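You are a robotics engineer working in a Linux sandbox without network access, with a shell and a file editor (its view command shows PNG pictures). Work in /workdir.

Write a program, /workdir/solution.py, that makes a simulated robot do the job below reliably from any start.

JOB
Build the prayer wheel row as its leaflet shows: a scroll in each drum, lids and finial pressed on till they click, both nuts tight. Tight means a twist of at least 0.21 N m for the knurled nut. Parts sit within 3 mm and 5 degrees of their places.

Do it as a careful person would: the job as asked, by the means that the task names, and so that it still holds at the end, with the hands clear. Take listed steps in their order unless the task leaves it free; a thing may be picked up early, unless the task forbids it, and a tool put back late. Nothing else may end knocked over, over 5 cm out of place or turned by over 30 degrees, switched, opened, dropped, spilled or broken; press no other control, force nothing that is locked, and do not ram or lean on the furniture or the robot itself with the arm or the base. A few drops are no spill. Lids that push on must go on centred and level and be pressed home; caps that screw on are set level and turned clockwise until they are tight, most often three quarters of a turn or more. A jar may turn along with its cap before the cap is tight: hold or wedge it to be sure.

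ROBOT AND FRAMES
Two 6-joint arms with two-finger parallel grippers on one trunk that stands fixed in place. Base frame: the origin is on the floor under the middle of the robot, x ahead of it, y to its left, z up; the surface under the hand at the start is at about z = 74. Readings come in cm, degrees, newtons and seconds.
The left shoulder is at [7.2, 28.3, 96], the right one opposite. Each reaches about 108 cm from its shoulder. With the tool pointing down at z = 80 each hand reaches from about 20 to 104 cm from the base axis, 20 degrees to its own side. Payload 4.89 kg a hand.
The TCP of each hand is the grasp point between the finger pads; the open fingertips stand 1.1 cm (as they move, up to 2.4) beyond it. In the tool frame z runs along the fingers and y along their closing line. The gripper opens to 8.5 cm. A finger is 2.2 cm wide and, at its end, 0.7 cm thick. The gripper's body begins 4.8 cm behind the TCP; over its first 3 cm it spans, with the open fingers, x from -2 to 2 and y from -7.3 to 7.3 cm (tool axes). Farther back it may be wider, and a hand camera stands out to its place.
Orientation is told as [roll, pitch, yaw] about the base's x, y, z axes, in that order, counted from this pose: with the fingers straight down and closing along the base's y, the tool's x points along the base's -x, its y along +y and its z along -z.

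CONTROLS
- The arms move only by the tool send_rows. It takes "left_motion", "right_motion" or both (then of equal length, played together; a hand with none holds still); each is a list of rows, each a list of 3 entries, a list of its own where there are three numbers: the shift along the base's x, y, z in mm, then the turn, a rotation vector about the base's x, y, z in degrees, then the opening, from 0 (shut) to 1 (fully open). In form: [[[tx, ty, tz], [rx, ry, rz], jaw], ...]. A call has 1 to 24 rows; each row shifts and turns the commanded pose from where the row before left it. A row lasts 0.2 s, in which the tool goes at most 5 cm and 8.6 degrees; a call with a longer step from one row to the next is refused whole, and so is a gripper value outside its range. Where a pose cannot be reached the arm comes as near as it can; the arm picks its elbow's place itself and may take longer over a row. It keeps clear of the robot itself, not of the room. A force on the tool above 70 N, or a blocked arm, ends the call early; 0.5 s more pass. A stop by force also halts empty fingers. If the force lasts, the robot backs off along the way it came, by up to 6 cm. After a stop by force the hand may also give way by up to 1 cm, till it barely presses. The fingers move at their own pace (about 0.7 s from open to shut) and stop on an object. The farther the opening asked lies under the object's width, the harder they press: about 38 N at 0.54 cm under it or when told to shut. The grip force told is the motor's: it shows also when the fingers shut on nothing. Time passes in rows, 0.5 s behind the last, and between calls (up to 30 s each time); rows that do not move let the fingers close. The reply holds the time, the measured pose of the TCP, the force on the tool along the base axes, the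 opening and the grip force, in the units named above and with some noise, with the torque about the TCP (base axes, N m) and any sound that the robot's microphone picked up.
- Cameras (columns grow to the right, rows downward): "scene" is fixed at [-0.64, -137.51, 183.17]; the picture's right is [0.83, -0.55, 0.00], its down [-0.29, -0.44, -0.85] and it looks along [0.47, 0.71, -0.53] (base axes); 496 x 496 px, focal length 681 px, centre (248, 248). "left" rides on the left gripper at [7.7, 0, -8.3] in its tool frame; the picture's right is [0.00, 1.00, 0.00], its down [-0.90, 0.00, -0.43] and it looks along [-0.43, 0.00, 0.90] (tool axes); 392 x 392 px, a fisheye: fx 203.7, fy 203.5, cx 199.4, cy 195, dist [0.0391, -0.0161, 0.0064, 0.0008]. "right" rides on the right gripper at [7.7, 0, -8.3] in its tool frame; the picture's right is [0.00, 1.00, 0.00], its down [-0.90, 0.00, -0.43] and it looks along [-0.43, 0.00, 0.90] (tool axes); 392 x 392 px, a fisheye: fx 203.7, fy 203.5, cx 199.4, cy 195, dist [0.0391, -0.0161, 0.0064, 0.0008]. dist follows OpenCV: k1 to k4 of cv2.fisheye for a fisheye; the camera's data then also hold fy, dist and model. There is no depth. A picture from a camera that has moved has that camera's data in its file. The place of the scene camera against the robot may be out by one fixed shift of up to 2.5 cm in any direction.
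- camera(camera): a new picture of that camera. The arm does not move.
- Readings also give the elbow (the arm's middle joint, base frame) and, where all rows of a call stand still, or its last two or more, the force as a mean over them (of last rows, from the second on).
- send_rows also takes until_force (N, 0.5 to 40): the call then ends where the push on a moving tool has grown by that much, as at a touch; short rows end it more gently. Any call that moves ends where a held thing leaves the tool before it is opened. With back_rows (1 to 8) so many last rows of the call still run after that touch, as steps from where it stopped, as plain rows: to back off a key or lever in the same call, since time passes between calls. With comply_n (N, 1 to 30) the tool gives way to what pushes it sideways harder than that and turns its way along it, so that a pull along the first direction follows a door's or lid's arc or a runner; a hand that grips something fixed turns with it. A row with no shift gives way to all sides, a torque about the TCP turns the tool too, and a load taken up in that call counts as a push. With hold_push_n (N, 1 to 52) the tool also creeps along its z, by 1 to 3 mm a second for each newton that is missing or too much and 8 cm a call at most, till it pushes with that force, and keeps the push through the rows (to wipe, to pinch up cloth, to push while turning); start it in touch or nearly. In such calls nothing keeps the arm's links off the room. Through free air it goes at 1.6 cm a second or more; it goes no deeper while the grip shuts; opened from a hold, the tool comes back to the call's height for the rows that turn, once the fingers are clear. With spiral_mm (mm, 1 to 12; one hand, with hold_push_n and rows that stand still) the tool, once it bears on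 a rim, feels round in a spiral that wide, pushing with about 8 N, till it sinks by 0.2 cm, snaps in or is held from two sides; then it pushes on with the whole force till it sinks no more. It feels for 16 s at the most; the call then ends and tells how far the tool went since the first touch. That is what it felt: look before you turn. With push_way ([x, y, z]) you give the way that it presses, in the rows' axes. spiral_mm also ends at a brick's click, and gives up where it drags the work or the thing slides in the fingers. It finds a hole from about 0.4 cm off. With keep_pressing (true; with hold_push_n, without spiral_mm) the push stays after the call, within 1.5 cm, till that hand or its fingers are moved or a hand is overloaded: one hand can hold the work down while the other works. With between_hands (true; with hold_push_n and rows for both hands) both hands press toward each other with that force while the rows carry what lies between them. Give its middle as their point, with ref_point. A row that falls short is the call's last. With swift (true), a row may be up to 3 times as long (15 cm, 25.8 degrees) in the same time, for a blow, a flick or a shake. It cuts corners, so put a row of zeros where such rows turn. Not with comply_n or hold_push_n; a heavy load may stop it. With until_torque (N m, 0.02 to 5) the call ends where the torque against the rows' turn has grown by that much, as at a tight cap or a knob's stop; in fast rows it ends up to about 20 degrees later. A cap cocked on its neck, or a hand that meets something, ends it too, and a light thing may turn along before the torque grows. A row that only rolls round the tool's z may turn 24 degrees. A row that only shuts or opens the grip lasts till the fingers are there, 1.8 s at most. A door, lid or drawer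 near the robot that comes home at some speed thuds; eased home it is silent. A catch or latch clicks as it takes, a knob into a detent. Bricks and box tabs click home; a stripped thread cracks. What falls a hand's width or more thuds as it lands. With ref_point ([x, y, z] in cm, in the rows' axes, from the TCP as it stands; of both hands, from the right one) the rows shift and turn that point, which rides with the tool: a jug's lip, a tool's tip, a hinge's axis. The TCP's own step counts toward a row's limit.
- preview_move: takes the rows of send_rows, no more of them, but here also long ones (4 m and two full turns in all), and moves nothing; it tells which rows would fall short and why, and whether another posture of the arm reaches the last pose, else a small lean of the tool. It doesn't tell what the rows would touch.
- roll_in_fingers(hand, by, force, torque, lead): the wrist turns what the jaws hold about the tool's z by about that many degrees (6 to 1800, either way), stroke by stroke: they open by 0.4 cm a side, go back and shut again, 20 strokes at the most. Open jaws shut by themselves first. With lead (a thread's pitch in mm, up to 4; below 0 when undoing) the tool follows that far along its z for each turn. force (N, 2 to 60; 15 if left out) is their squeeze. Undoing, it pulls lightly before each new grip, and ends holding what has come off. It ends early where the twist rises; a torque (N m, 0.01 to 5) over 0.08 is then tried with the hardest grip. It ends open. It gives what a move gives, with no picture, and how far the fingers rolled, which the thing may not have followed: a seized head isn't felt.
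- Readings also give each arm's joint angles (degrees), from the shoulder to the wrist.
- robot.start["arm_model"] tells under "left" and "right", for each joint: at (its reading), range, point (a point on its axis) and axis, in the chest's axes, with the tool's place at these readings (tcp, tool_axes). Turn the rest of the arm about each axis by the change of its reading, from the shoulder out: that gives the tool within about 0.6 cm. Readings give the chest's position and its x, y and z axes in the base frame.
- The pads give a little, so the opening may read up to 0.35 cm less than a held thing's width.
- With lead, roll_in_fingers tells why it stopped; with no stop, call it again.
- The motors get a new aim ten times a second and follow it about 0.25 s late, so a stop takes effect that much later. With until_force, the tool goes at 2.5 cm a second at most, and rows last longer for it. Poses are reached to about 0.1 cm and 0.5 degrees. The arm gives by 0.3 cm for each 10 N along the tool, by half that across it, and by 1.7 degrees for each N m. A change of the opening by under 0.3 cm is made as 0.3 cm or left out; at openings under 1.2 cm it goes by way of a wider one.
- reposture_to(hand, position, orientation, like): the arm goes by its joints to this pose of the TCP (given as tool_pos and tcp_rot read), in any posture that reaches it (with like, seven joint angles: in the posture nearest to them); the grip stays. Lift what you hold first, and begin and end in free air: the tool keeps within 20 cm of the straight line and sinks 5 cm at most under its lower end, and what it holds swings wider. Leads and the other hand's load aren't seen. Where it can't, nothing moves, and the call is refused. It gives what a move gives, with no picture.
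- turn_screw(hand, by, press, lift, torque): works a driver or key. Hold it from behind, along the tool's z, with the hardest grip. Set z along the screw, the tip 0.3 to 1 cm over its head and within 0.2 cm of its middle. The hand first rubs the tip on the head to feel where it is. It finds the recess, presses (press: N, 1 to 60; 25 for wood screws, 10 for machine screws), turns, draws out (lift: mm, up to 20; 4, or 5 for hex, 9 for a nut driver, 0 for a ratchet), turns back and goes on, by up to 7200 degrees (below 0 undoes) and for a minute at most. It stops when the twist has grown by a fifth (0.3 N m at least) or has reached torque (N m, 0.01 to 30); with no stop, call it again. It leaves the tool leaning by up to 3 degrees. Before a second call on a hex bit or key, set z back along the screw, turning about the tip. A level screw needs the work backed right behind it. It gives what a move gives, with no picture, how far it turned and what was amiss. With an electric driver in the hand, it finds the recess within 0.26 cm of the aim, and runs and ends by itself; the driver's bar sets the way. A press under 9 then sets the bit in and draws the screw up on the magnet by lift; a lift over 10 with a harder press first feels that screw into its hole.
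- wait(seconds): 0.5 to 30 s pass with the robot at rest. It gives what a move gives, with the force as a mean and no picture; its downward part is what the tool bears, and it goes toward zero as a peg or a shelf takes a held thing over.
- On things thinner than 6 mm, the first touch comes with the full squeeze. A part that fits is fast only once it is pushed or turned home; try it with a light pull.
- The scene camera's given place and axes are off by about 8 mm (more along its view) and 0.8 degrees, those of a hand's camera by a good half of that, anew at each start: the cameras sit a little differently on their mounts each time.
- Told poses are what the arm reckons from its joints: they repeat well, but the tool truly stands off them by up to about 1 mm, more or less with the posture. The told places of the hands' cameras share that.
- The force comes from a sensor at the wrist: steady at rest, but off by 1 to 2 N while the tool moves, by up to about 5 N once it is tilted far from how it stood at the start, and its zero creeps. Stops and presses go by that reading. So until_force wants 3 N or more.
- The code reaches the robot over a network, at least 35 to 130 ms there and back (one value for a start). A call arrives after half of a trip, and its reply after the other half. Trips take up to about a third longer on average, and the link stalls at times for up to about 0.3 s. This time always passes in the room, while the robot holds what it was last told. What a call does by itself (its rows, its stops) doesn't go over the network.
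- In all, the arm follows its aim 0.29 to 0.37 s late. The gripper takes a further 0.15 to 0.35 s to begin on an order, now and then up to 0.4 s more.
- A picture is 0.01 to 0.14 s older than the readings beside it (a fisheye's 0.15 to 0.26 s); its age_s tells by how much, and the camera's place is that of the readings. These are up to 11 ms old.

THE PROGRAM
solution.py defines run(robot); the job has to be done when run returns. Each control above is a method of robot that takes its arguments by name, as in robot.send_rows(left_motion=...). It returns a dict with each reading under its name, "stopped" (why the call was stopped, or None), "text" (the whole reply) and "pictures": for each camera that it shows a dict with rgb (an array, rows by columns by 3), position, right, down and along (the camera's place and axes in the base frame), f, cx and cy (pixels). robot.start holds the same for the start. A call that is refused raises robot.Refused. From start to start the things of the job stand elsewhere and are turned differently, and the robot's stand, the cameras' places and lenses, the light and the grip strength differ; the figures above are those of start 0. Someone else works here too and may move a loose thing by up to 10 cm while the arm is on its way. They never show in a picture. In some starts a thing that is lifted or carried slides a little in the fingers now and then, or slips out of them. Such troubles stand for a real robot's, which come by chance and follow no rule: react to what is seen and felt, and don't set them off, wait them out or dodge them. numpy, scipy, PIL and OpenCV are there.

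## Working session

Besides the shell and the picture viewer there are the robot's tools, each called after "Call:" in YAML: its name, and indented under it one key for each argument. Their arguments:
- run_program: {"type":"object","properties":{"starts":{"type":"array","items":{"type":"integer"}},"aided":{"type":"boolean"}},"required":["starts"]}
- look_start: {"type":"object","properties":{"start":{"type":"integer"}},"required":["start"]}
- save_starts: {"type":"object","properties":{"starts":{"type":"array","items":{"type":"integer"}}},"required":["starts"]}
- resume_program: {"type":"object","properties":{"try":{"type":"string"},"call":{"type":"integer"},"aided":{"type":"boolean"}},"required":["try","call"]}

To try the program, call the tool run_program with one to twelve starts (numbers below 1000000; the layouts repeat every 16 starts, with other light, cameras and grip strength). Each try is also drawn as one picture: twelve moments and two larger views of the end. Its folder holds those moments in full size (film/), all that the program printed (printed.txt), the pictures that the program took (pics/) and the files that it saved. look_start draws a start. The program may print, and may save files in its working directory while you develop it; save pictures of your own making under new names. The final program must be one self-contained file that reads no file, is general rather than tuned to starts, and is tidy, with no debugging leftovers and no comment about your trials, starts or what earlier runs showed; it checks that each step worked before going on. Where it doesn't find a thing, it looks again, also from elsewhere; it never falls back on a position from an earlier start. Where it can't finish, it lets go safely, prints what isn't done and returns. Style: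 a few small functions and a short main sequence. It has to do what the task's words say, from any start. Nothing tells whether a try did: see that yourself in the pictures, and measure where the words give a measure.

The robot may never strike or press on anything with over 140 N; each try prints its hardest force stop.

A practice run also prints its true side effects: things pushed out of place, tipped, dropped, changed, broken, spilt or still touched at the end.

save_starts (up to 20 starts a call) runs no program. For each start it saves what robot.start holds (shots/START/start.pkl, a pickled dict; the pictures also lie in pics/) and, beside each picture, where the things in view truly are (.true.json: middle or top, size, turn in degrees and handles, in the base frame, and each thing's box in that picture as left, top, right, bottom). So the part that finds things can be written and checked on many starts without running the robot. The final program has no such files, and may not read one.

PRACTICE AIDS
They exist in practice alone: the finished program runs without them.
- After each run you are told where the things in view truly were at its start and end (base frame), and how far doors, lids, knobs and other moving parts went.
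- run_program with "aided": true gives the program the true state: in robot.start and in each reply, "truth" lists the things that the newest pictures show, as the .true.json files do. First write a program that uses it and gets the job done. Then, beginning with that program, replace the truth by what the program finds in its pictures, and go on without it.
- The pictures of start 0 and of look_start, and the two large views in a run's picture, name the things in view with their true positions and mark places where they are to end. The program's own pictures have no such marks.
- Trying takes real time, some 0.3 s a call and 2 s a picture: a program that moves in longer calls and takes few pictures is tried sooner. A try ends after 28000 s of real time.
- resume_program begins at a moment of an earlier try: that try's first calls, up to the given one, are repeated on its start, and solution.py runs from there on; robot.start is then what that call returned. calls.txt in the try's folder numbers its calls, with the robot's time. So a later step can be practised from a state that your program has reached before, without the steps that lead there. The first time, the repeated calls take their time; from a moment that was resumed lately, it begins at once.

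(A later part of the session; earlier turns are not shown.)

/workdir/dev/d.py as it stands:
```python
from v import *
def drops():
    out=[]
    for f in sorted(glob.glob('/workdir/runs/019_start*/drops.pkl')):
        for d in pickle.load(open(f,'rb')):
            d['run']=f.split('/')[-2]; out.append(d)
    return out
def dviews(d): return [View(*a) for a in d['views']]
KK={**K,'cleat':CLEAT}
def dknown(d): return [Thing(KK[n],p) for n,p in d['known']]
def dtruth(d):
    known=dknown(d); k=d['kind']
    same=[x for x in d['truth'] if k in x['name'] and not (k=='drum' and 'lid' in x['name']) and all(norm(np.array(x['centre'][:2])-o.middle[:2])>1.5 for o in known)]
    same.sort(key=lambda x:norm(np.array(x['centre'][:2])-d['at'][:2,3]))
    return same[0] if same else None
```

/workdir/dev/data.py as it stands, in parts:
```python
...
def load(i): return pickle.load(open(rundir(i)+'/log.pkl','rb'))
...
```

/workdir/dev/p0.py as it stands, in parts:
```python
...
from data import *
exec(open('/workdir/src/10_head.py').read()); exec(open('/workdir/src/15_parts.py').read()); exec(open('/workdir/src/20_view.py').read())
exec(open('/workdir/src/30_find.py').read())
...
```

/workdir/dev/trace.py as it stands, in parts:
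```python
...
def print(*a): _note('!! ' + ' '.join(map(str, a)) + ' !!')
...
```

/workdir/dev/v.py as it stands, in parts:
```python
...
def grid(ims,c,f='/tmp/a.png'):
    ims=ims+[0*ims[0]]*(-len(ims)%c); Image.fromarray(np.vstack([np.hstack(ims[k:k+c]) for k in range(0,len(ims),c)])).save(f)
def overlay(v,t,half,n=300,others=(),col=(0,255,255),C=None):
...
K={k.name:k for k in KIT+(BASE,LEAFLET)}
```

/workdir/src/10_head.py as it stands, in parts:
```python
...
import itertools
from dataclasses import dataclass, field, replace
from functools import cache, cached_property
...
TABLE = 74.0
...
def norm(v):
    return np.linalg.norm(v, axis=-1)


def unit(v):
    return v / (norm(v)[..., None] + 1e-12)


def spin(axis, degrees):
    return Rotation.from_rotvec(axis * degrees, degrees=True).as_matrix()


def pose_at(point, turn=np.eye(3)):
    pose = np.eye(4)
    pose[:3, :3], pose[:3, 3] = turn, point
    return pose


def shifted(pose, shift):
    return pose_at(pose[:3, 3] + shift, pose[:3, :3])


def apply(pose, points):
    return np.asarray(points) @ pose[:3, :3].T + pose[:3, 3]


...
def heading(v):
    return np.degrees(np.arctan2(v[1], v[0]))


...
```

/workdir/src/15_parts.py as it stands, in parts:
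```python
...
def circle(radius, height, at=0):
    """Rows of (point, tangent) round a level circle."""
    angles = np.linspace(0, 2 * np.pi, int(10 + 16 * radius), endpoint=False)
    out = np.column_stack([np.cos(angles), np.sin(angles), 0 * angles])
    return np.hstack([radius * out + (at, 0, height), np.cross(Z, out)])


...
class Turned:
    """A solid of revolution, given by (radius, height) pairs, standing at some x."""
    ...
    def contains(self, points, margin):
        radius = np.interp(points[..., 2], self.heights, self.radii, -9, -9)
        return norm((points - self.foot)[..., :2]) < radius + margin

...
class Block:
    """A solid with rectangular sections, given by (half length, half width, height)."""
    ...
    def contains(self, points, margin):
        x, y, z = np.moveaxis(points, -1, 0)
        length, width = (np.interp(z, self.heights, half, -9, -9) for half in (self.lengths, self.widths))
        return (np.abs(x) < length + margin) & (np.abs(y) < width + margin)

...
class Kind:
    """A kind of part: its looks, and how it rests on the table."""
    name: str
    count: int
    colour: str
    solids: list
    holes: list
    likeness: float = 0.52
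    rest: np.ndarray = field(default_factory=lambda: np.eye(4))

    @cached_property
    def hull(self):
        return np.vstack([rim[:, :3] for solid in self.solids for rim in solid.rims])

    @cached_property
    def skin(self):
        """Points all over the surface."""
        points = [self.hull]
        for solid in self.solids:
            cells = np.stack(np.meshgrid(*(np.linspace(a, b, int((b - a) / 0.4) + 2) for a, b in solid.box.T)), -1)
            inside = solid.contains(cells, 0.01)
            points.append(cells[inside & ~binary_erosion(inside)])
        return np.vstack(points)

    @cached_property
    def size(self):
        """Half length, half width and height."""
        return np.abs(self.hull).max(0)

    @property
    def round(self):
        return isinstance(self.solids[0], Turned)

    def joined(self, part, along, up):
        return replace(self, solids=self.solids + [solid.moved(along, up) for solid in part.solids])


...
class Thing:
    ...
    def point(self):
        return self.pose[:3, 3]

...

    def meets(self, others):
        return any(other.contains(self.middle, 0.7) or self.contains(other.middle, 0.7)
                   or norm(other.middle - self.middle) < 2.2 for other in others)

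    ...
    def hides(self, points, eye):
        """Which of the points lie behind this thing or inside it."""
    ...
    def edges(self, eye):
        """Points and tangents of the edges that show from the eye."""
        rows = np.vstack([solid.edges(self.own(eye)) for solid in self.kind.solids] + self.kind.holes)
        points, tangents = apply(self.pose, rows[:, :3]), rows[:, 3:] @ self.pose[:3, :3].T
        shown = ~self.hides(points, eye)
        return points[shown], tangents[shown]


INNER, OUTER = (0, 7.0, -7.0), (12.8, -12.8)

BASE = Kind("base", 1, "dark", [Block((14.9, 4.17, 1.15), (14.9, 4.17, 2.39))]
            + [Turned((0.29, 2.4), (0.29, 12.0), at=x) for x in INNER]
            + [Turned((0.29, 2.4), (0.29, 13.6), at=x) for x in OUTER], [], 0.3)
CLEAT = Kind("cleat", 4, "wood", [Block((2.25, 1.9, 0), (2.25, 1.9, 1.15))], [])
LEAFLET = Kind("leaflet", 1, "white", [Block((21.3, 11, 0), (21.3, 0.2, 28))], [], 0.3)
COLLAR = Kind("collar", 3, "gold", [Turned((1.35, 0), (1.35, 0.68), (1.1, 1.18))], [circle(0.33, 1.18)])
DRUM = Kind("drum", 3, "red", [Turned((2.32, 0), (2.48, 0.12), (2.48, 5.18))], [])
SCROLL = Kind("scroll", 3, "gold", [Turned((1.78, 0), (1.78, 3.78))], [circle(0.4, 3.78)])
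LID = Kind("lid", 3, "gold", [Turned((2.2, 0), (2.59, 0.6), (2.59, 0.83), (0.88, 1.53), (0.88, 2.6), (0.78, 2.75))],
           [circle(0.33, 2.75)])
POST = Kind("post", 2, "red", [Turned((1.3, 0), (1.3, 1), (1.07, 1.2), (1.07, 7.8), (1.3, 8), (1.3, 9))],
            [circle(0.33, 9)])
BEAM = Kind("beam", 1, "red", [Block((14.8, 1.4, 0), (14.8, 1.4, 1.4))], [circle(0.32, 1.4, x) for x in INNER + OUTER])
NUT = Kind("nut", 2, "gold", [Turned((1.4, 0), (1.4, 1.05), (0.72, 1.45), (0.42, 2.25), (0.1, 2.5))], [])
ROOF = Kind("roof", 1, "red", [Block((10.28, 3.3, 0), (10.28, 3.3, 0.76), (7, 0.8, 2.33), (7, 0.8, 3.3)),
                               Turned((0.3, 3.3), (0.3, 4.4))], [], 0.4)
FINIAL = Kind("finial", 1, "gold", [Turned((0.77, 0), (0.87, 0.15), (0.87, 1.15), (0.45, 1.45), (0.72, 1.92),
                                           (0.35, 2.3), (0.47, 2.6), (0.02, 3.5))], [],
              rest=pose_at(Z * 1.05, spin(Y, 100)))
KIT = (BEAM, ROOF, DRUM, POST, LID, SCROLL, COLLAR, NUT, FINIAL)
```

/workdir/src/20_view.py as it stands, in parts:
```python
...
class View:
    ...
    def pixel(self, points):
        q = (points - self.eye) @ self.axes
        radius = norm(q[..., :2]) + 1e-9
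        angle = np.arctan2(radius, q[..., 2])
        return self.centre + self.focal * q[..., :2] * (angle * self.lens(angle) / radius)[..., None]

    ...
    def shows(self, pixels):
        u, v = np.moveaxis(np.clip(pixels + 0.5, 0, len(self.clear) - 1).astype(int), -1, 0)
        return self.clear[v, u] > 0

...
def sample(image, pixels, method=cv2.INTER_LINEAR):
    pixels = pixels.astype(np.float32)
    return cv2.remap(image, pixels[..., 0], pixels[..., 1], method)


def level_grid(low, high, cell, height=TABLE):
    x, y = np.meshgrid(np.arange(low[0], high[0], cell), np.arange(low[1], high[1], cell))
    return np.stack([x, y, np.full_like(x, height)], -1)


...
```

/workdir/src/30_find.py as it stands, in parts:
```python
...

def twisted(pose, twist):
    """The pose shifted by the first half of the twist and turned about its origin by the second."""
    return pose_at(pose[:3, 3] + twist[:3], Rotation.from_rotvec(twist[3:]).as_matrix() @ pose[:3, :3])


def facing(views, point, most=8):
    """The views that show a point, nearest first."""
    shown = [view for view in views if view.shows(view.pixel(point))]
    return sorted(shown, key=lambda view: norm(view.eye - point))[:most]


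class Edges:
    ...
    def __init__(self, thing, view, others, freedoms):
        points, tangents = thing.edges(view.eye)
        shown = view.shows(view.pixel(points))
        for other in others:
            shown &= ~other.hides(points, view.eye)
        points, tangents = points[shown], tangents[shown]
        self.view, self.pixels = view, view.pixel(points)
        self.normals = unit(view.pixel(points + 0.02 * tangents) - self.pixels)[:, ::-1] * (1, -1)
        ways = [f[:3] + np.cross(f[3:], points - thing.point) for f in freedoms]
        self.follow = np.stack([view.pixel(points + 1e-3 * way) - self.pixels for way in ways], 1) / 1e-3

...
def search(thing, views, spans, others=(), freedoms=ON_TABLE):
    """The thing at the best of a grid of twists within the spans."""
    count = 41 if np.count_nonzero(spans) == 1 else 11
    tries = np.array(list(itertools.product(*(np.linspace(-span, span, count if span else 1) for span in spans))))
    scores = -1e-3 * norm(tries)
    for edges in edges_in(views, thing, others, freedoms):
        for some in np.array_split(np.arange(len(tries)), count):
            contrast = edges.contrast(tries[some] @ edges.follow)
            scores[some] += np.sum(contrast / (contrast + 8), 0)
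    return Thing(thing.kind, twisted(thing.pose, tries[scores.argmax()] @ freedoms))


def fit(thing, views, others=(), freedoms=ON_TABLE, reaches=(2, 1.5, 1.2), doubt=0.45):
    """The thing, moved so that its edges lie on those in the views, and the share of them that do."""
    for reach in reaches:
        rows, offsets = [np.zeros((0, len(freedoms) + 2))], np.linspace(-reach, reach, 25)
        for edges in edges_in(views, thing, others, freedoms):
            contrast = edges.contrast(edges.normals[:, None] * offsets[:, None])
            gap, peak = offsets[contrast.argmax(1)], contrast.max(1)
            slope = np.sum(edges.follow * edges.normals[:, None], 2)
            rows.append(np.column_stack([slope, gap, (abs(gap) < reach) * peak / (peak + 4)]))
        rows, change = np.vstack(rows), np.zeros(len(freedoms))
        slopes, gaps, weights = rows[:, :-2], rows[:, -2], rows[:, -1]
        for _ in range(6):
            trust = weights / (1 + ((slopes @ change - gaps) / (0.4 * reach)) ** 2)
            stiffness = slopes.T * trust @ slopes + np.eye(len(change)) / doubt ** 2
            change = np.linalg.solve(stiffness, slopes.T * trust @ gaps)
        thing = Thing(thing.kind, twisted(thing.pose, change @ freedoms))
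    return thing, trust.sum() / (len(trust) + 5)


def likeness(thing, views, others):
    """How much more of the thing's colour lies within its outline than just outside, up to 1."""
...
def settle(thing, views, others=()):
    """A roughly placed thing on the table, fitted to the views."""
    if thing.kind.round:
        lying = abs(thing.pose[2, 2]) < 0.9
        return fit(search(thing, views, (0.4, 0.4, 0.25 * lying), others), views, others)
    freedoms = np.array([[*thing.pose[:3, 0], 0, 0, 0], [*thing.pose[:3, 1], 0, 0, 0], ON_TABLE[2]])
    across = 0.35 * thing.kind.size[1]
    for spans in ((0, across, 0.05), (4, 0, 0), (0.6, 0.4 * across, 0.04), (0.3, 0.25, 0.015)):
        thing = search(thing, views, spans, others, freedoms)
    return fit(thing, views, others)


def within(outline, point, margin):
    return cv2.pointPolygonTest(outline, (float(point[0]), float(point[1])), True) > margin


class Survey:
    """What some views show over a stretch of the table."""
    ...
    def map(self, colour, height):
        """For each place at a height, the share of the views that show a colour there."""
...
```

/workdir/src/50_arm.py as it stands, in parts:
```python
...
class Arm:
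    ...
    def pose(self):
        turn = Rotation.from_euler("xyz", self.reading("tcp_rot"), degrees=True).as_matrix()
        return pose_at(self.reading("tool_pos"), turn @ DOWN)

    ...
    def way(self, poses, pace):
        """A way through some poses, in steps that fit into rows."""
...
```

```bash
cd /workdir && python - <<'E'
p='src/15_parts.py'; s=open(p).read()
s=s.replace('''    """A kind of part: its looks, and how it rests on the table."""''','''    """A kind of part: its looks, and the tilts at which it rests on the table, the usual one first."""''')
s=s.replace('''    likeness: float = 0.52
    rest: np.ndarray = field(default_factory=lambda: np.eye(4))
''','''    tilts: tuple = (0,)
    likeness: float = 0.52
''')
s=s.replace('''    def joined(self, part''','''    @cached_property
    def waist(self):
        """The point of the axis where it is widest."""
        radii = norm(self.hull[:, :2])
        return Z * self.hull[radii > radii.max() - 0.01, 2].mean()

    def yaws(self, tilted, spacing):
        """The ways it can face at a tilt, as far as they look different."""
        return range(0, 360 if tilted % 180 else 1 if self.round else 180, spacing)

    def resting(self, point, yaw, tilted):
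        """A thing of this kind on the table, with its middle over a point."""
        turn = spin(Z, yaw) @ spin(Y, tilted)
        x, y, _ = turn @ self.solids[0].box.mean(0)
        return Thing(self, pose_at((point[0] - x, point[1] - y, TABLE - (self.hull @ turn[2]).min()), turn))

    def joined(self, part''')
s=s.replace('''    def meets(self, others):''','''    @property
    def tilt(self):
        return round(np.degrees(np.arccos(np.clip(self.pose[2, 2], -1, 1))))

    def meets(self, others):''')
a=s.index('BASE = Kind'); b=s.index('KIT = ')
s=s[:a]+'''BASE = Kind("base", 1, "dark", [Block((14.9, 4.17, 1.15), (14.9, 4.17, 2.39))]
            + [Turned((0.29, 2.4), (0.29, 12.0), at=x) for x in INNER]
            + [Turned((0.29, 2.4), (0.29, 13.6), at=x) for x in OUTER], [], likeness=0.3)
CLEAT = Kind("cleat", 4, "wood", [Block((2.25, 1.9, 0), (2.25, 1.9, 1.15))], [])
LEAFLET = Kind("leaflet", 1, "white", [Block((21.3, 11, 0), (21.3, 0.2, 28))], [], likeness=0.3)
COLLAR = Kind("collar", 3, "gold", [Turned((1.35, 0), (1.35, 0.68), (1.1, 1.18))],
              [circle(0.33, 0), circle(0.33, 1.18)], (0, 90, 180))
DRUM = Kind("drum", 3, "red", [Turned((2.32, 0), (2.48, 0.12), (2.48, 5.18))], [circle(0.33, 0)], (0, 90, 180))
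SCROLL = Kind("scroll", 3, "gold", [Turned((1.78, 0), (1.78, 3.78))], [circle(0.4, 0), circle(0.4, 3.78)], (0, 90))
LID = Kind("lid", 3, "gold", [Turned((2.2, 0), (2.2, 0.68), (2.58, 0.7), (2.58, 0.85), (0.86, 1.53), (0.86, 2.6),
                                     (0.77, 2.75))], [circle(1.95, 0), circle(0.33, 2.75)], (0, 131, 180))
POST = Kind("post", 2, "red", [Turned((1.3, 0), (1.3, 1), (1.07, 1.2), (1.07, 7.8), (1.3, 8), (1.3, 9))],
            [circle(0.33, 0), circle(0.33, 9)], (0, 90))
BEAM = Kind("beam", 1, "red", [Block((14.8, 1.4, 0), (14.8, 1.4, 1.4))], [circle(0.32, 1.4, x) for x in INNER + OUTER])
NUT = Kind("nut", 2, "gold", [Turned((1.4, 0), (1.4, 1.05), (0.72, 1.45), (0.42, 2.25), (0.1, 2.5))],
           [circle(0.3, 0)], (0, 90, 131))
ROOF = Kind("roof", 1, "red", [Block((10.28, 3.3, 0), (10.28, 3.3, 0.76), (7, 0.8, 2.33), (7, 0.8, 3.3)),
                               Turned((0.3, 3.3), (0.3, 4.4))], [], likeness=0.4)
FINIAL = Kind("finial", 1, "gold", [Turned((0.77, 0), (0.87, 0.15), (0.87, 1.15), (0.45, 1.45), (0.72, 1.92),
                                           (0.35, 2.3), (0.47, 2.6), (0.02, 3.5))], [], (100, 0))
'''+s[b:]
open(p,'w').write(s)
E
grep -n "rest\b" src/*.py | grep -v "arm.rest\|self.rest"; grep -n "tilt(" src/*.py
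```

```text
src/30_find.py:14:    """The views that show a point, nearest first."""
src/30_find.py:138:    def guesses(self, kind, rest):
src/30_find.py:140:        body = apply(rest, np.vstack(kind.solids[0].rims)[:, :3])
src/30_find.py:144:        yaws = np.arange(0, 180, 4) if not kind.round else [0] if abs(rest[2, 2]) > 0.99 else np.arange(0, 360, 20)
src/30_find.py:145:        poses, scores = [pose_at(0 * Z, spin(Z, yaw)) @ rest for yaw in yaws], []
src/30_find.py:158:    def find(self, kind, rest, known, count, hints=()):
src/30_find.py:160:        guesses = [thing for thing in self.guesses(kind, rest)
src/50_arm.py:80:    def rest(self, rows, **options):
src/50_arm.py:120:        """Goes through the poses in free air and comes to rest at the last."""
src/60_plan.py:83:        ground = thing.pose @ np.linalg.inv(thing.kind.rest)
src/70_bench.py:76:                self.loose += survey.find(kind, kind.rest, self.things, self.missing(kind))
src/70_bench.py:83:        bases = survey.find(BASE, BASE.rest, [], 1)
src/70_bench.py:84:        leaflets = survey.find(LEAFLET, LEAFLET.rest, bases, 1)
src/70_bench.py:98:                thing = Thing(kind, pose_at(spots[i], spin(Z, yaw)) @ kind.rest)
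src/80_job.py:38:    found = survey.find(thing.kind, thing.kind.rest, bench.things, 1, [thing])
src/80_job.py:79:    look_at(bench, arm, Thing(step.kind, pose_at((*thing.point[:2], TABLE), spin(Z, yaw)) @ step.kind.rest))
src/10_head.py:67:def tilt(pose):
src/15_parts.py:144:    def tilt(self):
```

```bash
cd /workdir && python - <<'E'
p='src/15_parts.py'; s=open(p).read()
s=s.replace("TABLE - (self.hull @ turn[2]).min()), turn))","TABLE - min(0, *self.hull @ turn[2])), turn))")
open(p,'w').write(s)
p='src/10_head.py'; s=open(p).read()
s=s.replace('''def tilt(pose):
    return np.degrees(np.arccos(np.clip(pose[2, 2], -1, 1)))


''','').replace('dataclass, field, replace','dataclass, replace')
open(p,'w').write(s)
p='src/30_find.py'; s=open(p).read()
s=s.replace('''def twisted(pose, twist):
    """The pose shifted by the first half of the twist and turned about its origin by the second."""
    return pose_at(pose[:3, 3] + twist[:3], Rotation.from_rotvec(twist[3:]).as_matrix() @ pose[:3, :3])
''','''def twisted(thing, twist):
    """The thing shifted by the first half of the twist and turned about its middle by the second."""
    turn = Rotation.from_rotvec(twist[3:]).as_matrix()
    return Thing(thing.kind, pose_at(thing.middle + twist[:3], turn) @ shifted(thing.pose, -thing.middle))
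''')
s=s.replace('points - thing.point) for f','points - thing.middle) for f')
s=s.replace('return Thing(thing.kind, twisted(thing.pose, tries[scores.argmax()] @ freedoms))','return twisted(thing, tries[scores.argmax()] @ freedoms)')
s=s.replace('thing = Thing(thing.kind, twisted(thing.pose, change @ freedoms))','thing = twisted(thing, change @ freedoms)')
s=s.replace('''        lying = abs(thing.pose[2, 2]) < 0.9
        return fit(search(thing, views, (0.4, 0.4, 0.25 * lying), others), views, others)''','''        return fit(search(thing, views, (0.4, 0.4, 0.25 * bool(thing.tilt % 180)), others), views, others)''')
a=s.index('    def guesses(self')
s=s[:a]+'''    def guesses(self, kind, tilt, known):
        """Things of a kind, resting at a tilt, where the maps look like their sections; best first."""
        things = [kind.resting((0, 0), yaw, tilt) for yaw in kind.yaws(tilt, 20 if kind.round else 4)]
        body = apply(things[0].pose, np.vstack(kind.solids[0].rims)[:, :3]) - Z * TABLE
        reach = np.ceil(norm(body[:, :2]).max()) + 1
        patch = level_grid((-reach, -reach), (reach + 0.01, reach + 0.01), self.CELL)
        heights = [h for h in (0.8, 2.2, 4.5, 8) if body[:, 2].min() < h < body[:, 2].max()][::2 - kind.round]
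        scores = np.zeros((len(things), *self.grid.shape[:2]), np.float32)
        for (score, thing), height in itertools.product(zip(scores, things), heights):
            inside, wider = (thing.contains(patch + Z * height, margin) for margin in (0, 0.7))
            kernel = inside / inside.sum() - 0.7 * (wider & ~inside) / (wider & ~inside).sum()
            score += cv2.filter2D(self.map(kind.colour, height), -1, kernel, borderType=cv2.BORDER_CONSTANT)
        best, which = scores.max(0) / len(heights), scores.argmax(0)
        peaks = np.argwhere((best == cv2.dilate(best, np.ones((13, 13)))) & (best > 0.25))
        guesses = (Thing(kind, shifted(things[which[peak]].pose, self.grid[peak] - Z * TABLE))
                   for peak in sorted(map(tuple, peaks), key=lambda peak: -best[peak]))
        return [thing for thing in guesses
                if within(self.outline, thing.middle, min(kind.size[1], 4)) and not thing.meets(known)]

    def fallen(self, kind, known):
        """Guesses for a part that may rest in any way."""
        return [kind.resting(guess.middle, yaw, tilt) if tilt else guess
                for tilt in kind.tilts for guess in self.guesses(kind, tilt, known)[:4] for yaw in kind.yaws(tilt, 30)
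                if tilt or not yaw]

    def confirm(self, guesses, known, count):
        """Up to so many of the guesses that the views bear out, fitted to them; best first."""
        rated = []
        for guess in guesses:
            views, kind = facing(self.views, guess.middle), guess.kind
            if likeness(guess, views, known) > 0.6 * kind.likeness:
                thing, share = settle(guess, views, known)
                as_nut = settle(Thing(NUT, thing.pose), views, known)[1] if kind is COLLAR and not thing.tilt else 0
                if share > max(0.15, as_nut + 0.05) and likeness(thing, views, known) > kind.likeness:
                    rated.append((share + likeness(thing, views, known), thing))
        found = []
        for _, thing in sorted(rated, key=lambda pair: -pair[0]):
            if not thing.meets(known + found):
                found.append(thing)
        return found[:count]

    def find(self, kind, known, count):
        """Up to so many things of a kind that rest in their usual way, apart from the known things."""
        return self.confirm(self.guesses(kind, kind.tilts[0], known)[:count + 12], known, count)


'''
open(p,'w').write(s)
E
cat > dev/d4.py <<'E'
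from d import *
D=drops(); sel=sys.argv[1].split(','); out={}
for i,d in enumerate(D):
    if d['kind'] not in sel: continue
    t=dtruth(d); V=dviews(d); kn=dknown(d); kind=K[d['kind']]; t0=time.time()
    if not V: continue
    p=d['at'][:2,3]; S=Survey(V,p-20,p+20); S.outline=d['table']; R=[]
    for g in S.fallen(kind,kn):
        vs=facing(V,g.middle); l0=likeness(g,vs,kn)
        if l0>.2:
            th,sh=settle(g,vs,kn); R.append((th.pose,th.tilt,sh,likeness(th,vs,kn),l0))
    out[i]=R; line=''
    for tl in kind.tilts:
        r=[x for x in R if x[1]==tl and not Thing(kind,x[0]).meets(kn)]
        if r:
            b=max(r,key=lambda x:x[2]+x[3]); m=Thing(kind,b[0]).middle; line+=f" | {tl}: s{b[2]*100:.0f} l{b[3]*100:.0f} d{norm(m[:2]-(t['centre'][:2] if t else p)):.1f}"
    print(i,d['kind'],t and t['tilt'],line,f'{time.time()-t0:.0f}s',flush=True)
pickle.dump(out,open(f'/tmp/R_{sel[0]}.pkl','wb'))
E
cd dev; export OMP_NUM_THREADS=1; (python d4.py collar,nut,post,scroll > /tmp/o1 2>&1 &  python d4.py drum,lid,beam,roof > /tmp/o2 2>&1; wait); sort -k2,2 -k1,1n /tmp/o1 /tmp/o2
```

```text
13 beam None  | 0: s47 l93 d2.1 0s
30 beam 142  | 0: s19 l63 d0.4 0s
33 beam 0  | 0: s60 l88 d0.1 0s
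55 beam 0  | 0: s46 l85 d0.1 0s
2 collar 180  | 0: s24 l62 d0.3 | 90: s18 l50 d0.2 | 180: s49 l86 d0.1 1s
8 collar None  | 0: s21 l63 d4.3 | 90: s20 l51 d4.7 | 180: s42 l89 d4.5 1s
15 collar None  | 0: s21 l66 d7.4 | 90: s19 l54 d7.3 | 180: s43 l87 d7.1 1s
16 collar 180  | 0: s21 l57 d0.2 | 90: s23 l53 d0.2 | 180: s49 l88 d0.2 1s
22 collar 180  | 0: s25 l66 d0.2 | 90: s22 l53 d0.6 | 180: s50 l87 d0.2 1s
23 collar 180  | 0: s20 l61 d0.4 | 90: s20 l47 d0.5 | 180: s37 l79 d0.2 1s
31 collar 180  | 0: s18 l58 d0.2 | 90: s21 l50 d0.3 | 180: s50 l87 d0.1 1s
40 collar 38  | 90: s21 l68 d0.3 1s
41 collar 0  | 0: s46 l85 d0.1 | 90: s19 l41 d0.7 | 180: s23 l64 d0.4 1s
57 collar 180  | 0: s19 l48 d0.4 | 90: s25 l58 d26.0 | 180: s41 l69 d0.1 1s
64 collar 0  | 0: s38 l84 d0.1 | 90: s18 l64 d22.4 | 180: s21 l58 d0.3 1s
3 drum 90  | 90: s35 l65 d0.1 1s
7 drum 0  | 0: s29 l81 d0.1 | 90: s18 l45 d0.3 | 180: s34 l81 d0.1 1s
11 drum None  | 0: s16 l35 d5.3 | 90: s39 l66 d6.5 | 180: s18 l32 d5.6 1s
24 drum 90  | 0: s14 l35 d1.2 | 90: s36 l64 d0.1 | 180: s12 l35 d1.3 1s
27 drum 90  | 0: s13 l28 d1.0 | 90: s16 l41 d0.6 | 180: s14 l28 d0.8 1s
28 drum 180  | 0: s26 l63 d0.1 | 90: s21 l46 d0.1 | 180: s36 l66 d0.0 1s
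34 drum 90  | 0: s24 l44 d54.1 | 90: s20 l45 d54.4 | 180: s18 l42 d54.1 1s
37 drum 90  | 0: s12 l32 d1.2 | 90: s31 l68 d0.1 | 180: s15 l32 d1.2 1s
42 drum 90  | 0: s15 l36 d1.6 | 90: s34 l64 d0.1 | 180: s15 l36 d1.6 1s
56 drum 90  | 0: s18 l34 d0.2 | 90: s32 l63 d0.1 | 180: s16 l36 d0.2 1s
60 drum 90  | 0: s13 l38 d1.7 | 90: s19 l47 d0.8 | 180: s15 l40 d1.6 1s
62 drum 90  | 0: s15 l32 d0.9 | 90: s31 l67 d0.1 | 180: s13 l33 d0.9 1s
1 lid 131  | 0: s14 l53 d1.7 | 131: s12 l50 d1.5 | 180: s13 l62 d0.3 1s
6 lid 131  | 0: s17 l26 d0.5 | 131: s14 l43 d17.9 | 180: s16 l61 d0.1 2s
12 lid None  | 0: s17 l45 d8.6 | 131: s14 l36 d9.2 | 180: s15 l44 d9.2 2s
21 lid 131  | 0: s15 l39 d1.0 | 131: s13 l43 d0.9 | 180: s13 l52 d0.6 1s
25 lid 131  | 131: s13 l40 d0.6 | 180: s10 l41 d0.3 0s
29 lid 131  | 0: s14 l23 d1.6 | 131: s12 l36 d1.6 | 180: s15 l56 d0.3 1s
36 lid 131  | 0: s14 l39 d1.8 | 131: s12 l50 d1.3 | 180: s13 l41 d1.1 1s
45 lid 0  | 0: s33 l85 d0.1 | 131: s15 l38 d2.4 | 180: s17 l58 d1.0 1s
46 lid 131  | 0: s12 l36 d1.2 | 131: s12 l45 d1.0 | 180: s13 l52 d0.3 1s
53 lid 180  | 0: s14 l34 d1.5 | 131: s12 l40 d1.4 | 180: s31 l91 d0.2 1s
59 lid 131  | 0: s13 l46 d0.5 | 131: s14 l64 d0.3 | 180: s12 l53 d0.2 1s
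61 lid 0  | 0: s36 l86 d0.0 | 131: s15 l30 d1.1 | 180: s14 l35 d1.5 1s
10 nut None  | 0: s32 l87 d0.0 | 90: s17 l51 d12.5 | 131: s20 l46 d0.8 2s
14 nut None  | 0: s16 l61 d0.9 | 90: s19 l70 d1.3 | 131: s30 l86 d0.5 2s
17 nut None  | 0: s31 l83 d11.1 | 90: s21 l63 d10.7 | 131: s23 l69 d10.5 2s
39 nut None  | 0: s17 l52 d16.2 | 90: s18 l69 d15.4 | 131: s29 l78 d15.9 1s
43 nut None  | 0: s15 l56 d3.2 | 90: s24 l69 d4.8 | 131: s22 l79 d3.5 1s
49 nut None  | 0: s17 l43 d4.4 | 90: s15 l65 d4.6 | 131: s27 l74 d4.5 1s
51 nut None  | 0: s13 l45 d7.2 | 90: s17 l63 d6.4 | 131: s22 l83 d6.7 1s
0 post 90  | 0: s24 l22 d25.0 | 90: s25 l82 d0.1 1s
26 post 90  | 90: s36 l89 d0.1 1s
35 post 90  | 0: s12 l24 d4.0 | 90: s26 l65 d0.0 0s
38 post 90  | 0: s12 l23 d28.1 | 90: s27 l75 d0.1 1s
58 post 90  | 0: s19 l60 d27.4 | 90: s27 l87 d0.1 0s
65 post 90  | 90: s28 l87 d0.1 0s
4 roof 0  | 0: s35 l70 d0.1 0s
48 roof 0  | 0: s26 l62 d0.1 0s
63 roof 0  | 0: s21 l68 d0.1 0s
5 scroll 90  | 0: s14 l41 d1.1 | 90: s43 l87 d0.2 1s
9 scroll None  | 0: s14 l44 d3.2 | 90: s41 l79 d3.6 1s
18 scroll 0  | 0: s41 l75 d0.1 | 90: s24 l49 d0.2 1s
19 scroll 90  | 0: s12 l45 d0.7 | 90: s39 l80 d0.0 1s
20 scroll 90  | 0: s14 l44 d0.9 | 90: s42 l86 d0.1 1s
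32 scroll 90  | 0: s15 l47 d0.9 | 90: s37 l79 d0.1 1s
44 scroll 0  | 0: s36 l78 d0.1 | 90: s19 l60 d0.1 1s
47 scroll 90  | 0: s14 l47 d0.6 | 90: s40 l85 d0.1 1s
50 scroll 0  | 0: s49 l72 d0.1 | 90: s26 l46 d0.0 1s
52 scroll 0  | 0: s46 l83 d0.1 | 90: s21 l61 d23.1 1s
54 scroll 90  | 0: s15 l56 d0.4 | 90: s38 l80 d0.1 2s
```

```bash
cd /workdir && python - <<'E'
p='src/30_find.py'; s=open(p).read()
s=s.replace("count = 41 if np.count_nonzero(spans) == 1 else 11","count = (41, 21, 11)[np.count_nonzero(spans) - 1]")
a=s.index('    def fallen(self'); b=s.index('    def confirm(')
s=s[:a]+'''    def fallen(self, kind, known):
        """Guesses for a part that may rest in any way."""
        if not kind.round:
            return self.guesses(kind, 0, known)[:12]
        places = []
        for guess in (guess for tilt in kind.tilts for guess in self.guesses(kind, tilt, known)[:4]):
            if all(norm((guess.middle - place)[:2]) > 1 for place in places):
                places.append(guess.middle)
        guesses = []
        for place, tilt in itertools.product(places, kind.tilts):
            views, span = facing(self.views, place, 4), 0.5 * kind.size[0] + 0.3
            things = [kind.resting(place, yaw, tilt) for yaw in kind.yaws(tilt, 15)]
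            things = [search(thing, views, (span, span, 0), known) for thing in things]
            guesses += sorted(things, key=lambda thing: -likeness(thing, views, known))[:6]
        return guesses

'''+s[b:]
open(p,'w').write(s)
p='src/15_parts.py'; s=open(p).read()
s=s.replace('''(2.48, 5.18))], [circle(0.33, 0)], (0, 90, 180))''','''(2.48, 5.18))],
            [circle(0.33, 0), circle(2.3, 5.18)], (0, 90, 180))''')
open(p,'w').write(s)
E
cd dev; export OMP_NUM_THREADS=1; (python d4.py nut,drum > /tmp/o1 2>&1 &  python d4.py lid > /tmp/o2 2>&1; wait); sort -k2,2 -k1,1n /tmp/o1 /tmp/o2
cat > d5.py <<'E'
from d import *
D=drops(); R=pickle.load(open('/tmp/R_nut.pkl','rb'))
for i in R:
    d=D[i]
    if d['kind']!='drum' or i==34: continue
    b=max(R[i],key=lambda x:x[2]+x[3]); th=Thing(DRUM,b[0]); t=dtruth(d); line=''
    for v in dviews(d):
        def light(P):
            P=apply(th.pose,P); P=P[~th.hides(P,v.eye)]; px=v.pixel(P); px=px[v.shows(px)]
            return np.median(sample(v.lab,px[None])[0,:,0]) if len(px)>5 else np.nan
        wall=light(np.vstack([circle(2.5,h)[:,:3] for h in (1,2,3,4)]))
        line+=f" | w{wall:.0f} b{light(circle(1.1,-.02)[:,:3]):.0f} m{light(circle(1.1,5.2)[:,:3]):.0f}"
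    print(i,t and t['tilt'],th.tilt,line.replace('nan','-'))
E
python d5.py
```

```text
3 drum 90  | 90: s34 l65 d0.1 1s
7 drum 0  | 0: s34 l81 d0.1 | 90: s17 l45 d0.1 | 180: s34 l81 d0.1 2s
11 drum None  | 0: s16 l29 d6.3 | 90: s41 l66 d6.6 | 180: s17 l30 d6.3 3s
24 drum 90  | 0: s15 l28 d0.6 | 90: s37 l64 d0.1 | 180: s15 l30 d0.5 3s
27 drum 90  | 0: s15 l26 d0.2 | 90: s37 l63 d0.1 | 180: s17 l27 d0.1 4s
28 drum 180  | 0: s29 l64 d0.1 | 90: s24 l47 d0.2 | 180: s35 l66 d0.0 1s
34 drum 90  | 0: s24 l42 d54.1 | 90: s23 l37 d54.7 1s
37 drum 90  | 0: s14 l32 d0.6 | 90: s31 l68 d0.0 | 180: s16 l33 d0.5 4s
42 drum 90  | 0: s14 l28 d1.2 | 90: s34 l64 d0.1 | 180: s15 l28 d1.0 3s
56 drum 90  | 0: s16 l32 d0.2 | 90: s32 l63 d0.1 | 180: s16 l33 d0.1 4s
60 drum 90  | 0: s17 l32 d0.2 | 90: s34 l53 d0.1 | 180: s14 l33 d0.6 1s
62 drum 90  | 0: s16 l26 d0.3 | 90: s31 l67 d0.1 | 180: s16 l26 d0.3 3s
1 lid 131  | 0: s16 l33 d1.0 | 131: s28 l78 d0.2 | 180: s15 l63 d0.4 3s
6 lid 131  | 0: s16 l27 d0.4 | 131: s26 l76 d0.1 | 180: s15 l61 d0.1 5s
12 lid None  | 0: s16 l34 d9.8 | 131: s33 l75 d0.8 | 180: s16 l61 d8.8 9s
21 lid 131  | 0: s15 l40 d1.0 | 131: s28 l84 d0.1 | 180: s13 l53 d0.6 7s
25 lid 131  | 131: s28 l65 d0.1 1s
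29 lid 131  | 0: s15 l40 d0.1 | 131: s33 l84 d0.1 | 180: s15 l49 d0.7 5s
36 lid 131  | 0: s15 l43 d0.4 | 131: s27 l84 d0.2 | 180: s15 l46 d1.0 4s
45 lid 0  | 0: s33 l84 d0.1 | 131: s14 l53 d0.4 | 180: s17 l58 d0.8 5s
46 lid 131  | 0: s14 l36 d0.2 | 131: s31 l86 d0.1 | 180: s14 l52 d0.5 3s
53 lid 180  | 0: s16 l38 d1.1 | 131: s15 l63 d0.5 | 180: s31 l92 d0.2 5s
59 lid 131  | 0: s13 l38 d0.1 | 131: s24 l84 d0.1 | 180: s12 l28 d1.7 3s
61 lid 0  | 0: s36 l86 d0.0 | 131: s16 l49 d0.4 | 180: s15 l43 d1.4 8s
10 nut None  | 0: s32 l87 d0.0 | 90: s22 l48 d12.9 | 131: s16 l61 d13.0 6s
14 nut None  | 0: s18 l27 d0.9 | 90: s21 l74 d0.9 | 131: s31 l86 d0.5 7s
17 nut None  | 0: s32 l83 d11.1 | 90: s27 l62 d10.9 | 131: s23 l70 d10.3 5s
39 nut None  | 0: s18 l50 d16.1 | 90: s23 l75 d16.3 | 131: s30 l78 d15.9 2s
43 nut None  | 0: s15 l56 d3.2 | 90: s32 l87 d3.5 | 131: s24 l79 d3.5 3s
49 nut None  | 0: s17 l43 d4.4 | 90: s16 l68 d4.1 | 131: s27 l75 d4.5 3s
51 nut None  | 0: s13 l44 d7.2 | 90: s17 l65 d7.5 | 131: s22 l84 d6.7 3s
3 90 90  | w25 b33 m- | w30 b25 m- | w33 b- m21
7 0 0  | w26 b- m5 | w26 b- m6 | w28 b- m5
11 None 90  | w37 b- m5 | w37 b31 m- | w25 b- m-
24 90 90  | w29 b- m9 | w30 b26 m- | w24 b31 m-
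27 90 90  | w50 b28 m- | w38 b- m13 | w63 b30 m-
28 180 180  | w33 b72 m- | w34 b37 m- | w39 b92 m-
37 90 90  | w34 b22 m- | w27 b- m15 | w36 b23 m-
42 90 90  | w38 b26 m- | w26 b- m- | w40 b20 m-
56 90 90  | w41 b- m16 | w43 b34 m- | w35 b- m-
60 90 90  | w22 b25 m- | w26 b20 m- | w27 b23 m-
62 90 90  | w31 b- m- | w32 b28 m- | w30 b- m-
```

```bash
cd /workdir/dev && cat > d1.py <<'E'
from d import *
D=drops(); ims=[]
for i in (0,26,58,65):
    d=D[i]; t=dtruth(d)
    for v in dviews(d): ims.append(overlay(v,None,5.5,230,col=None,C=np.array(t['centre'])))
for i in (5,19,20,52):
    d=D[i]; t=dtruth(d)
    for v in dviews(d): ims.append(overlay(v,None,3.2,230,col=None,C=np.array(t['centre'])))
grid(ims,6)
E
OMP_NUM_THREADS=1 python d1.py
```

```text
(no output)
```

View /tmp/a.png

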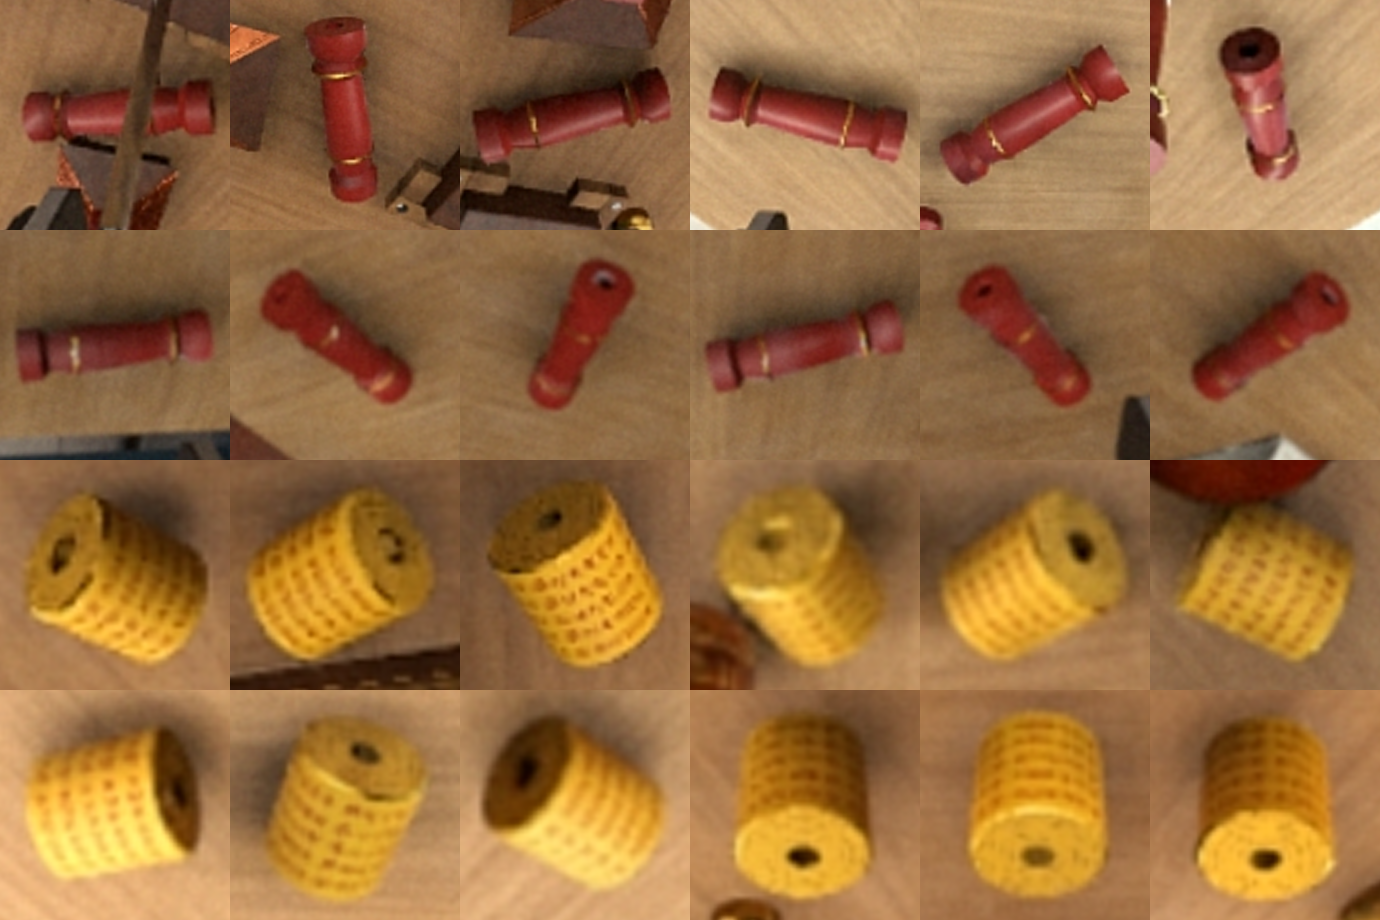

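```bash
cd /workdir/dev && cat > d6.py <<'E'
from d import *
D=drops(); ims=[]; prof=[]; hs=np.arange(0,9.01,.1)
for d in D:
    for th in dknown(d):
        if th.kind is POST:
            for v in dviews(d):
                e=th.middle-v.eye
                if v.shows(v.pixel(apply(th.pose,[(0,0,0),(0,0,9)]))).all() and norm(e)<24 and norm(e[:2])>0.9*abs(e[2]):
                    u=-unit(e*(1,1,0)); P=th.point+hs[:,None]*Z+1.07*u
                    prof.append(sample(v.lab,v.pixel(P)[None])[0]); ims.append(overlay(v,th,5.5,260,col=None)[::-1,::-1])
prof=np.array(prof); print(len(prof)); m=np.median(prof,0)
print(' '.join(f'{h:.1f}:{b-a:.0f}' for h,(l,a,b) in zip(hs,m)))
grid(ims[:10],5)
E
OMP_NUM_THREADS=1 python d6.py
```

```text
8
0.0:-1 0.1:-4 0.2:-4 0.3:-5 0.4:-5 0.5:-5 0.6:-6 0.7:-6 0.8:-6 0.9:-7 1.0:-8 1.1:-8 1.2:-9 1.3:-9 1.4:-9 1.5:-9 1.6:-9 1.7:-8 1.8:-8 1.9:-9 2.0:-8 2.1:-7 2.2:-6 2.3:-4 2.4:-1 2.5:1 2.6:-0 2.7:-3 2.8:-5 2.9:-6 3.0:-7 3.1:-7 3.2:-7 3.3:-5 3.4:-3 3.5:-3 3.6:-2 3.7:-3 3.8:-4 3.9:-6 4.0:-7 4.1:-8 4.2:-9 4.3:-10 4.4:-10 4.5:-10 4.6:-10 4.7:-10 4.8:-9 4.9:-9 5.0:-9 5.1:-9 5.2:-9 5.3:-9 5.4:-9 5.5:-9 5.6:-9 5.7:-9 5.8:-9 5.9:-9 6.0:-9 6.1:-9 6.2:-9 6.3:-9 6.4:-9 6.5:-9 6.6:-9 6.7:-7 6.8:-6 6.9:-4 7.0:3 7.1:7 7.2:5 7.3:-3 7.4:-8 7.5:-11 7.6:-11 7.7:-7 7.8:-8 7.9:-6 8.0:-4 8.1:-3 8.2:-4 8.3:-5 8.4:-5 8.5:-5 8.6:-5 8.7:-5 8.8:-5 8.9:-7 9.0:-10
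```

View /tmp/a.png

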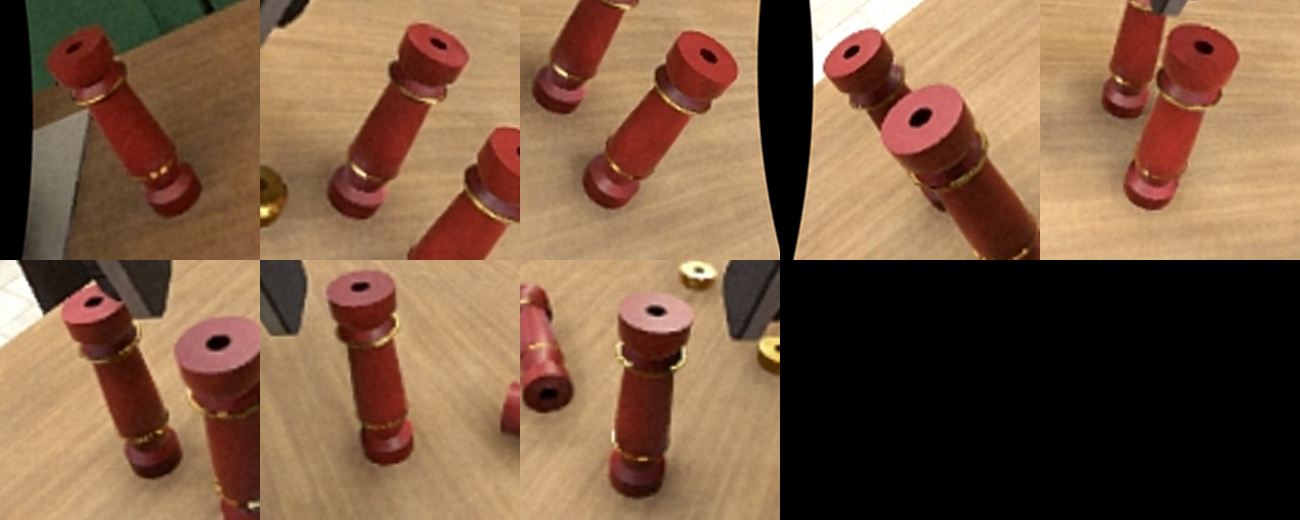

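```bash
cd /workdir && python - <<'E'
p='src/15_parts.py'; s=open(p).read()
s=s.replace("[circle(0.33, 0), circle(0.33, 9)], (0, 90))","[circle(0.33, 0), circle(1.18, 2.45), circle(1.25, 7.25), circle(0.33, 9)], (0, 90))")
s=s.replace("[circle(0.33, 0), circle(2.3, 5.18)], (0, 90, 180))","[circle(0.33, 0)] * 4 + [circle(2.3, 5.18)], (0, 90, 180))")
s=s.replace("    holes: list\n","    marks: list\n").replace("self.kind.holes","self.kind.marks")
open(p,'w').write(s)
E
cd dev; cat > d7.py <<'E'
from d import *
D=drops(); ims=[]
for i,d in enumerate(D):
    if d['kind'] not in('post','drum') or i==34: continue
    V=dviews(d); kn=dknown(d); kind=K[d['kind']]; p=d['at'][:2,3]; S=Survey(V,p-20,p+20); S.outline=d['table']
    f=S.confirm(S.fallen(kind,kn),kn,1)
    if not f: print(i,'none'); continue
    th=f[0]; vs=facing(V,th.middle); fl=Thing(kind,th.pose@pose_at(Z*kind.size[2],spin(Y,180))); a,b=settle(th,vs,kn),settle(fl,vs,kn); t=dtruth(d)
    print(i,d['kind'],t and (t['tilt'],t['yaw']),th.tilt,round(heading(th.pose[:,2])),[f'{x[1]*100:.1f}+{100*likeness(x[0],vs,kn):.1f}' for x in (a,b)])
    if kind is POST: ims+=[overlay(v,th,5.5,230) for v in V]
grid(ims,6)
E
OMP_NUM_THREADS=1 python d7.py
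```

```text
0 post (90, -55.0) 90 -145 ['26.2+82.5', '22.2+82.6']
3 drum (90, 62.0) 90 -29 ['33.0+64.9', '30.5+64.3']
7 drum (0, -174.0) 0 0 ['33.9+81.1', '28.9+80.5']
11 drum None 90 13 ['40.9+65.6', '30.0+65.3']
24 drum (90, 141.0) 90 51 ['37.1+64.1', '28.4+63.0']
26 post (90, 41.0) 90 131 ['34.7+88.8', '30.3+88.7']
27 drum (90, -98.0) 90 172 ['40.1+62.7', '29.3+63.0']
28 drum (180, 29.0) 180 1 ['33.2+65.8', '28.3+64.1']
35 post (90, 3.0) 90 93 ['25.3+64.9', '23.3+64.4']
37 drum (90, 78.0) 90 168 ['32.7+67.8', '26.4+67.7']
38 post (90, 52.0) 90 142 ['27.4+74.6', '23.5+75.5']
42 drum (90, -106.0) 90 164 ['33.8+63.9', '31.2+63.5']
56 drum (90, 94.0) 90 3 ['33.2+62.9', '28.7+61.5']
58 post (90, -81.0) 90 9 ['27.3+87.0', '24.1+86.9']
60 drum (90, 90.0) 90 1 ['34.7+52.4', '28.7+52.8']
62 drum (90, 91.0) 90 -179 ['28.8+66.9', '29.1+65.3']
65 post (90, 108.0) 90 18 ['27.3+87.0', '23.4+86.1']
```

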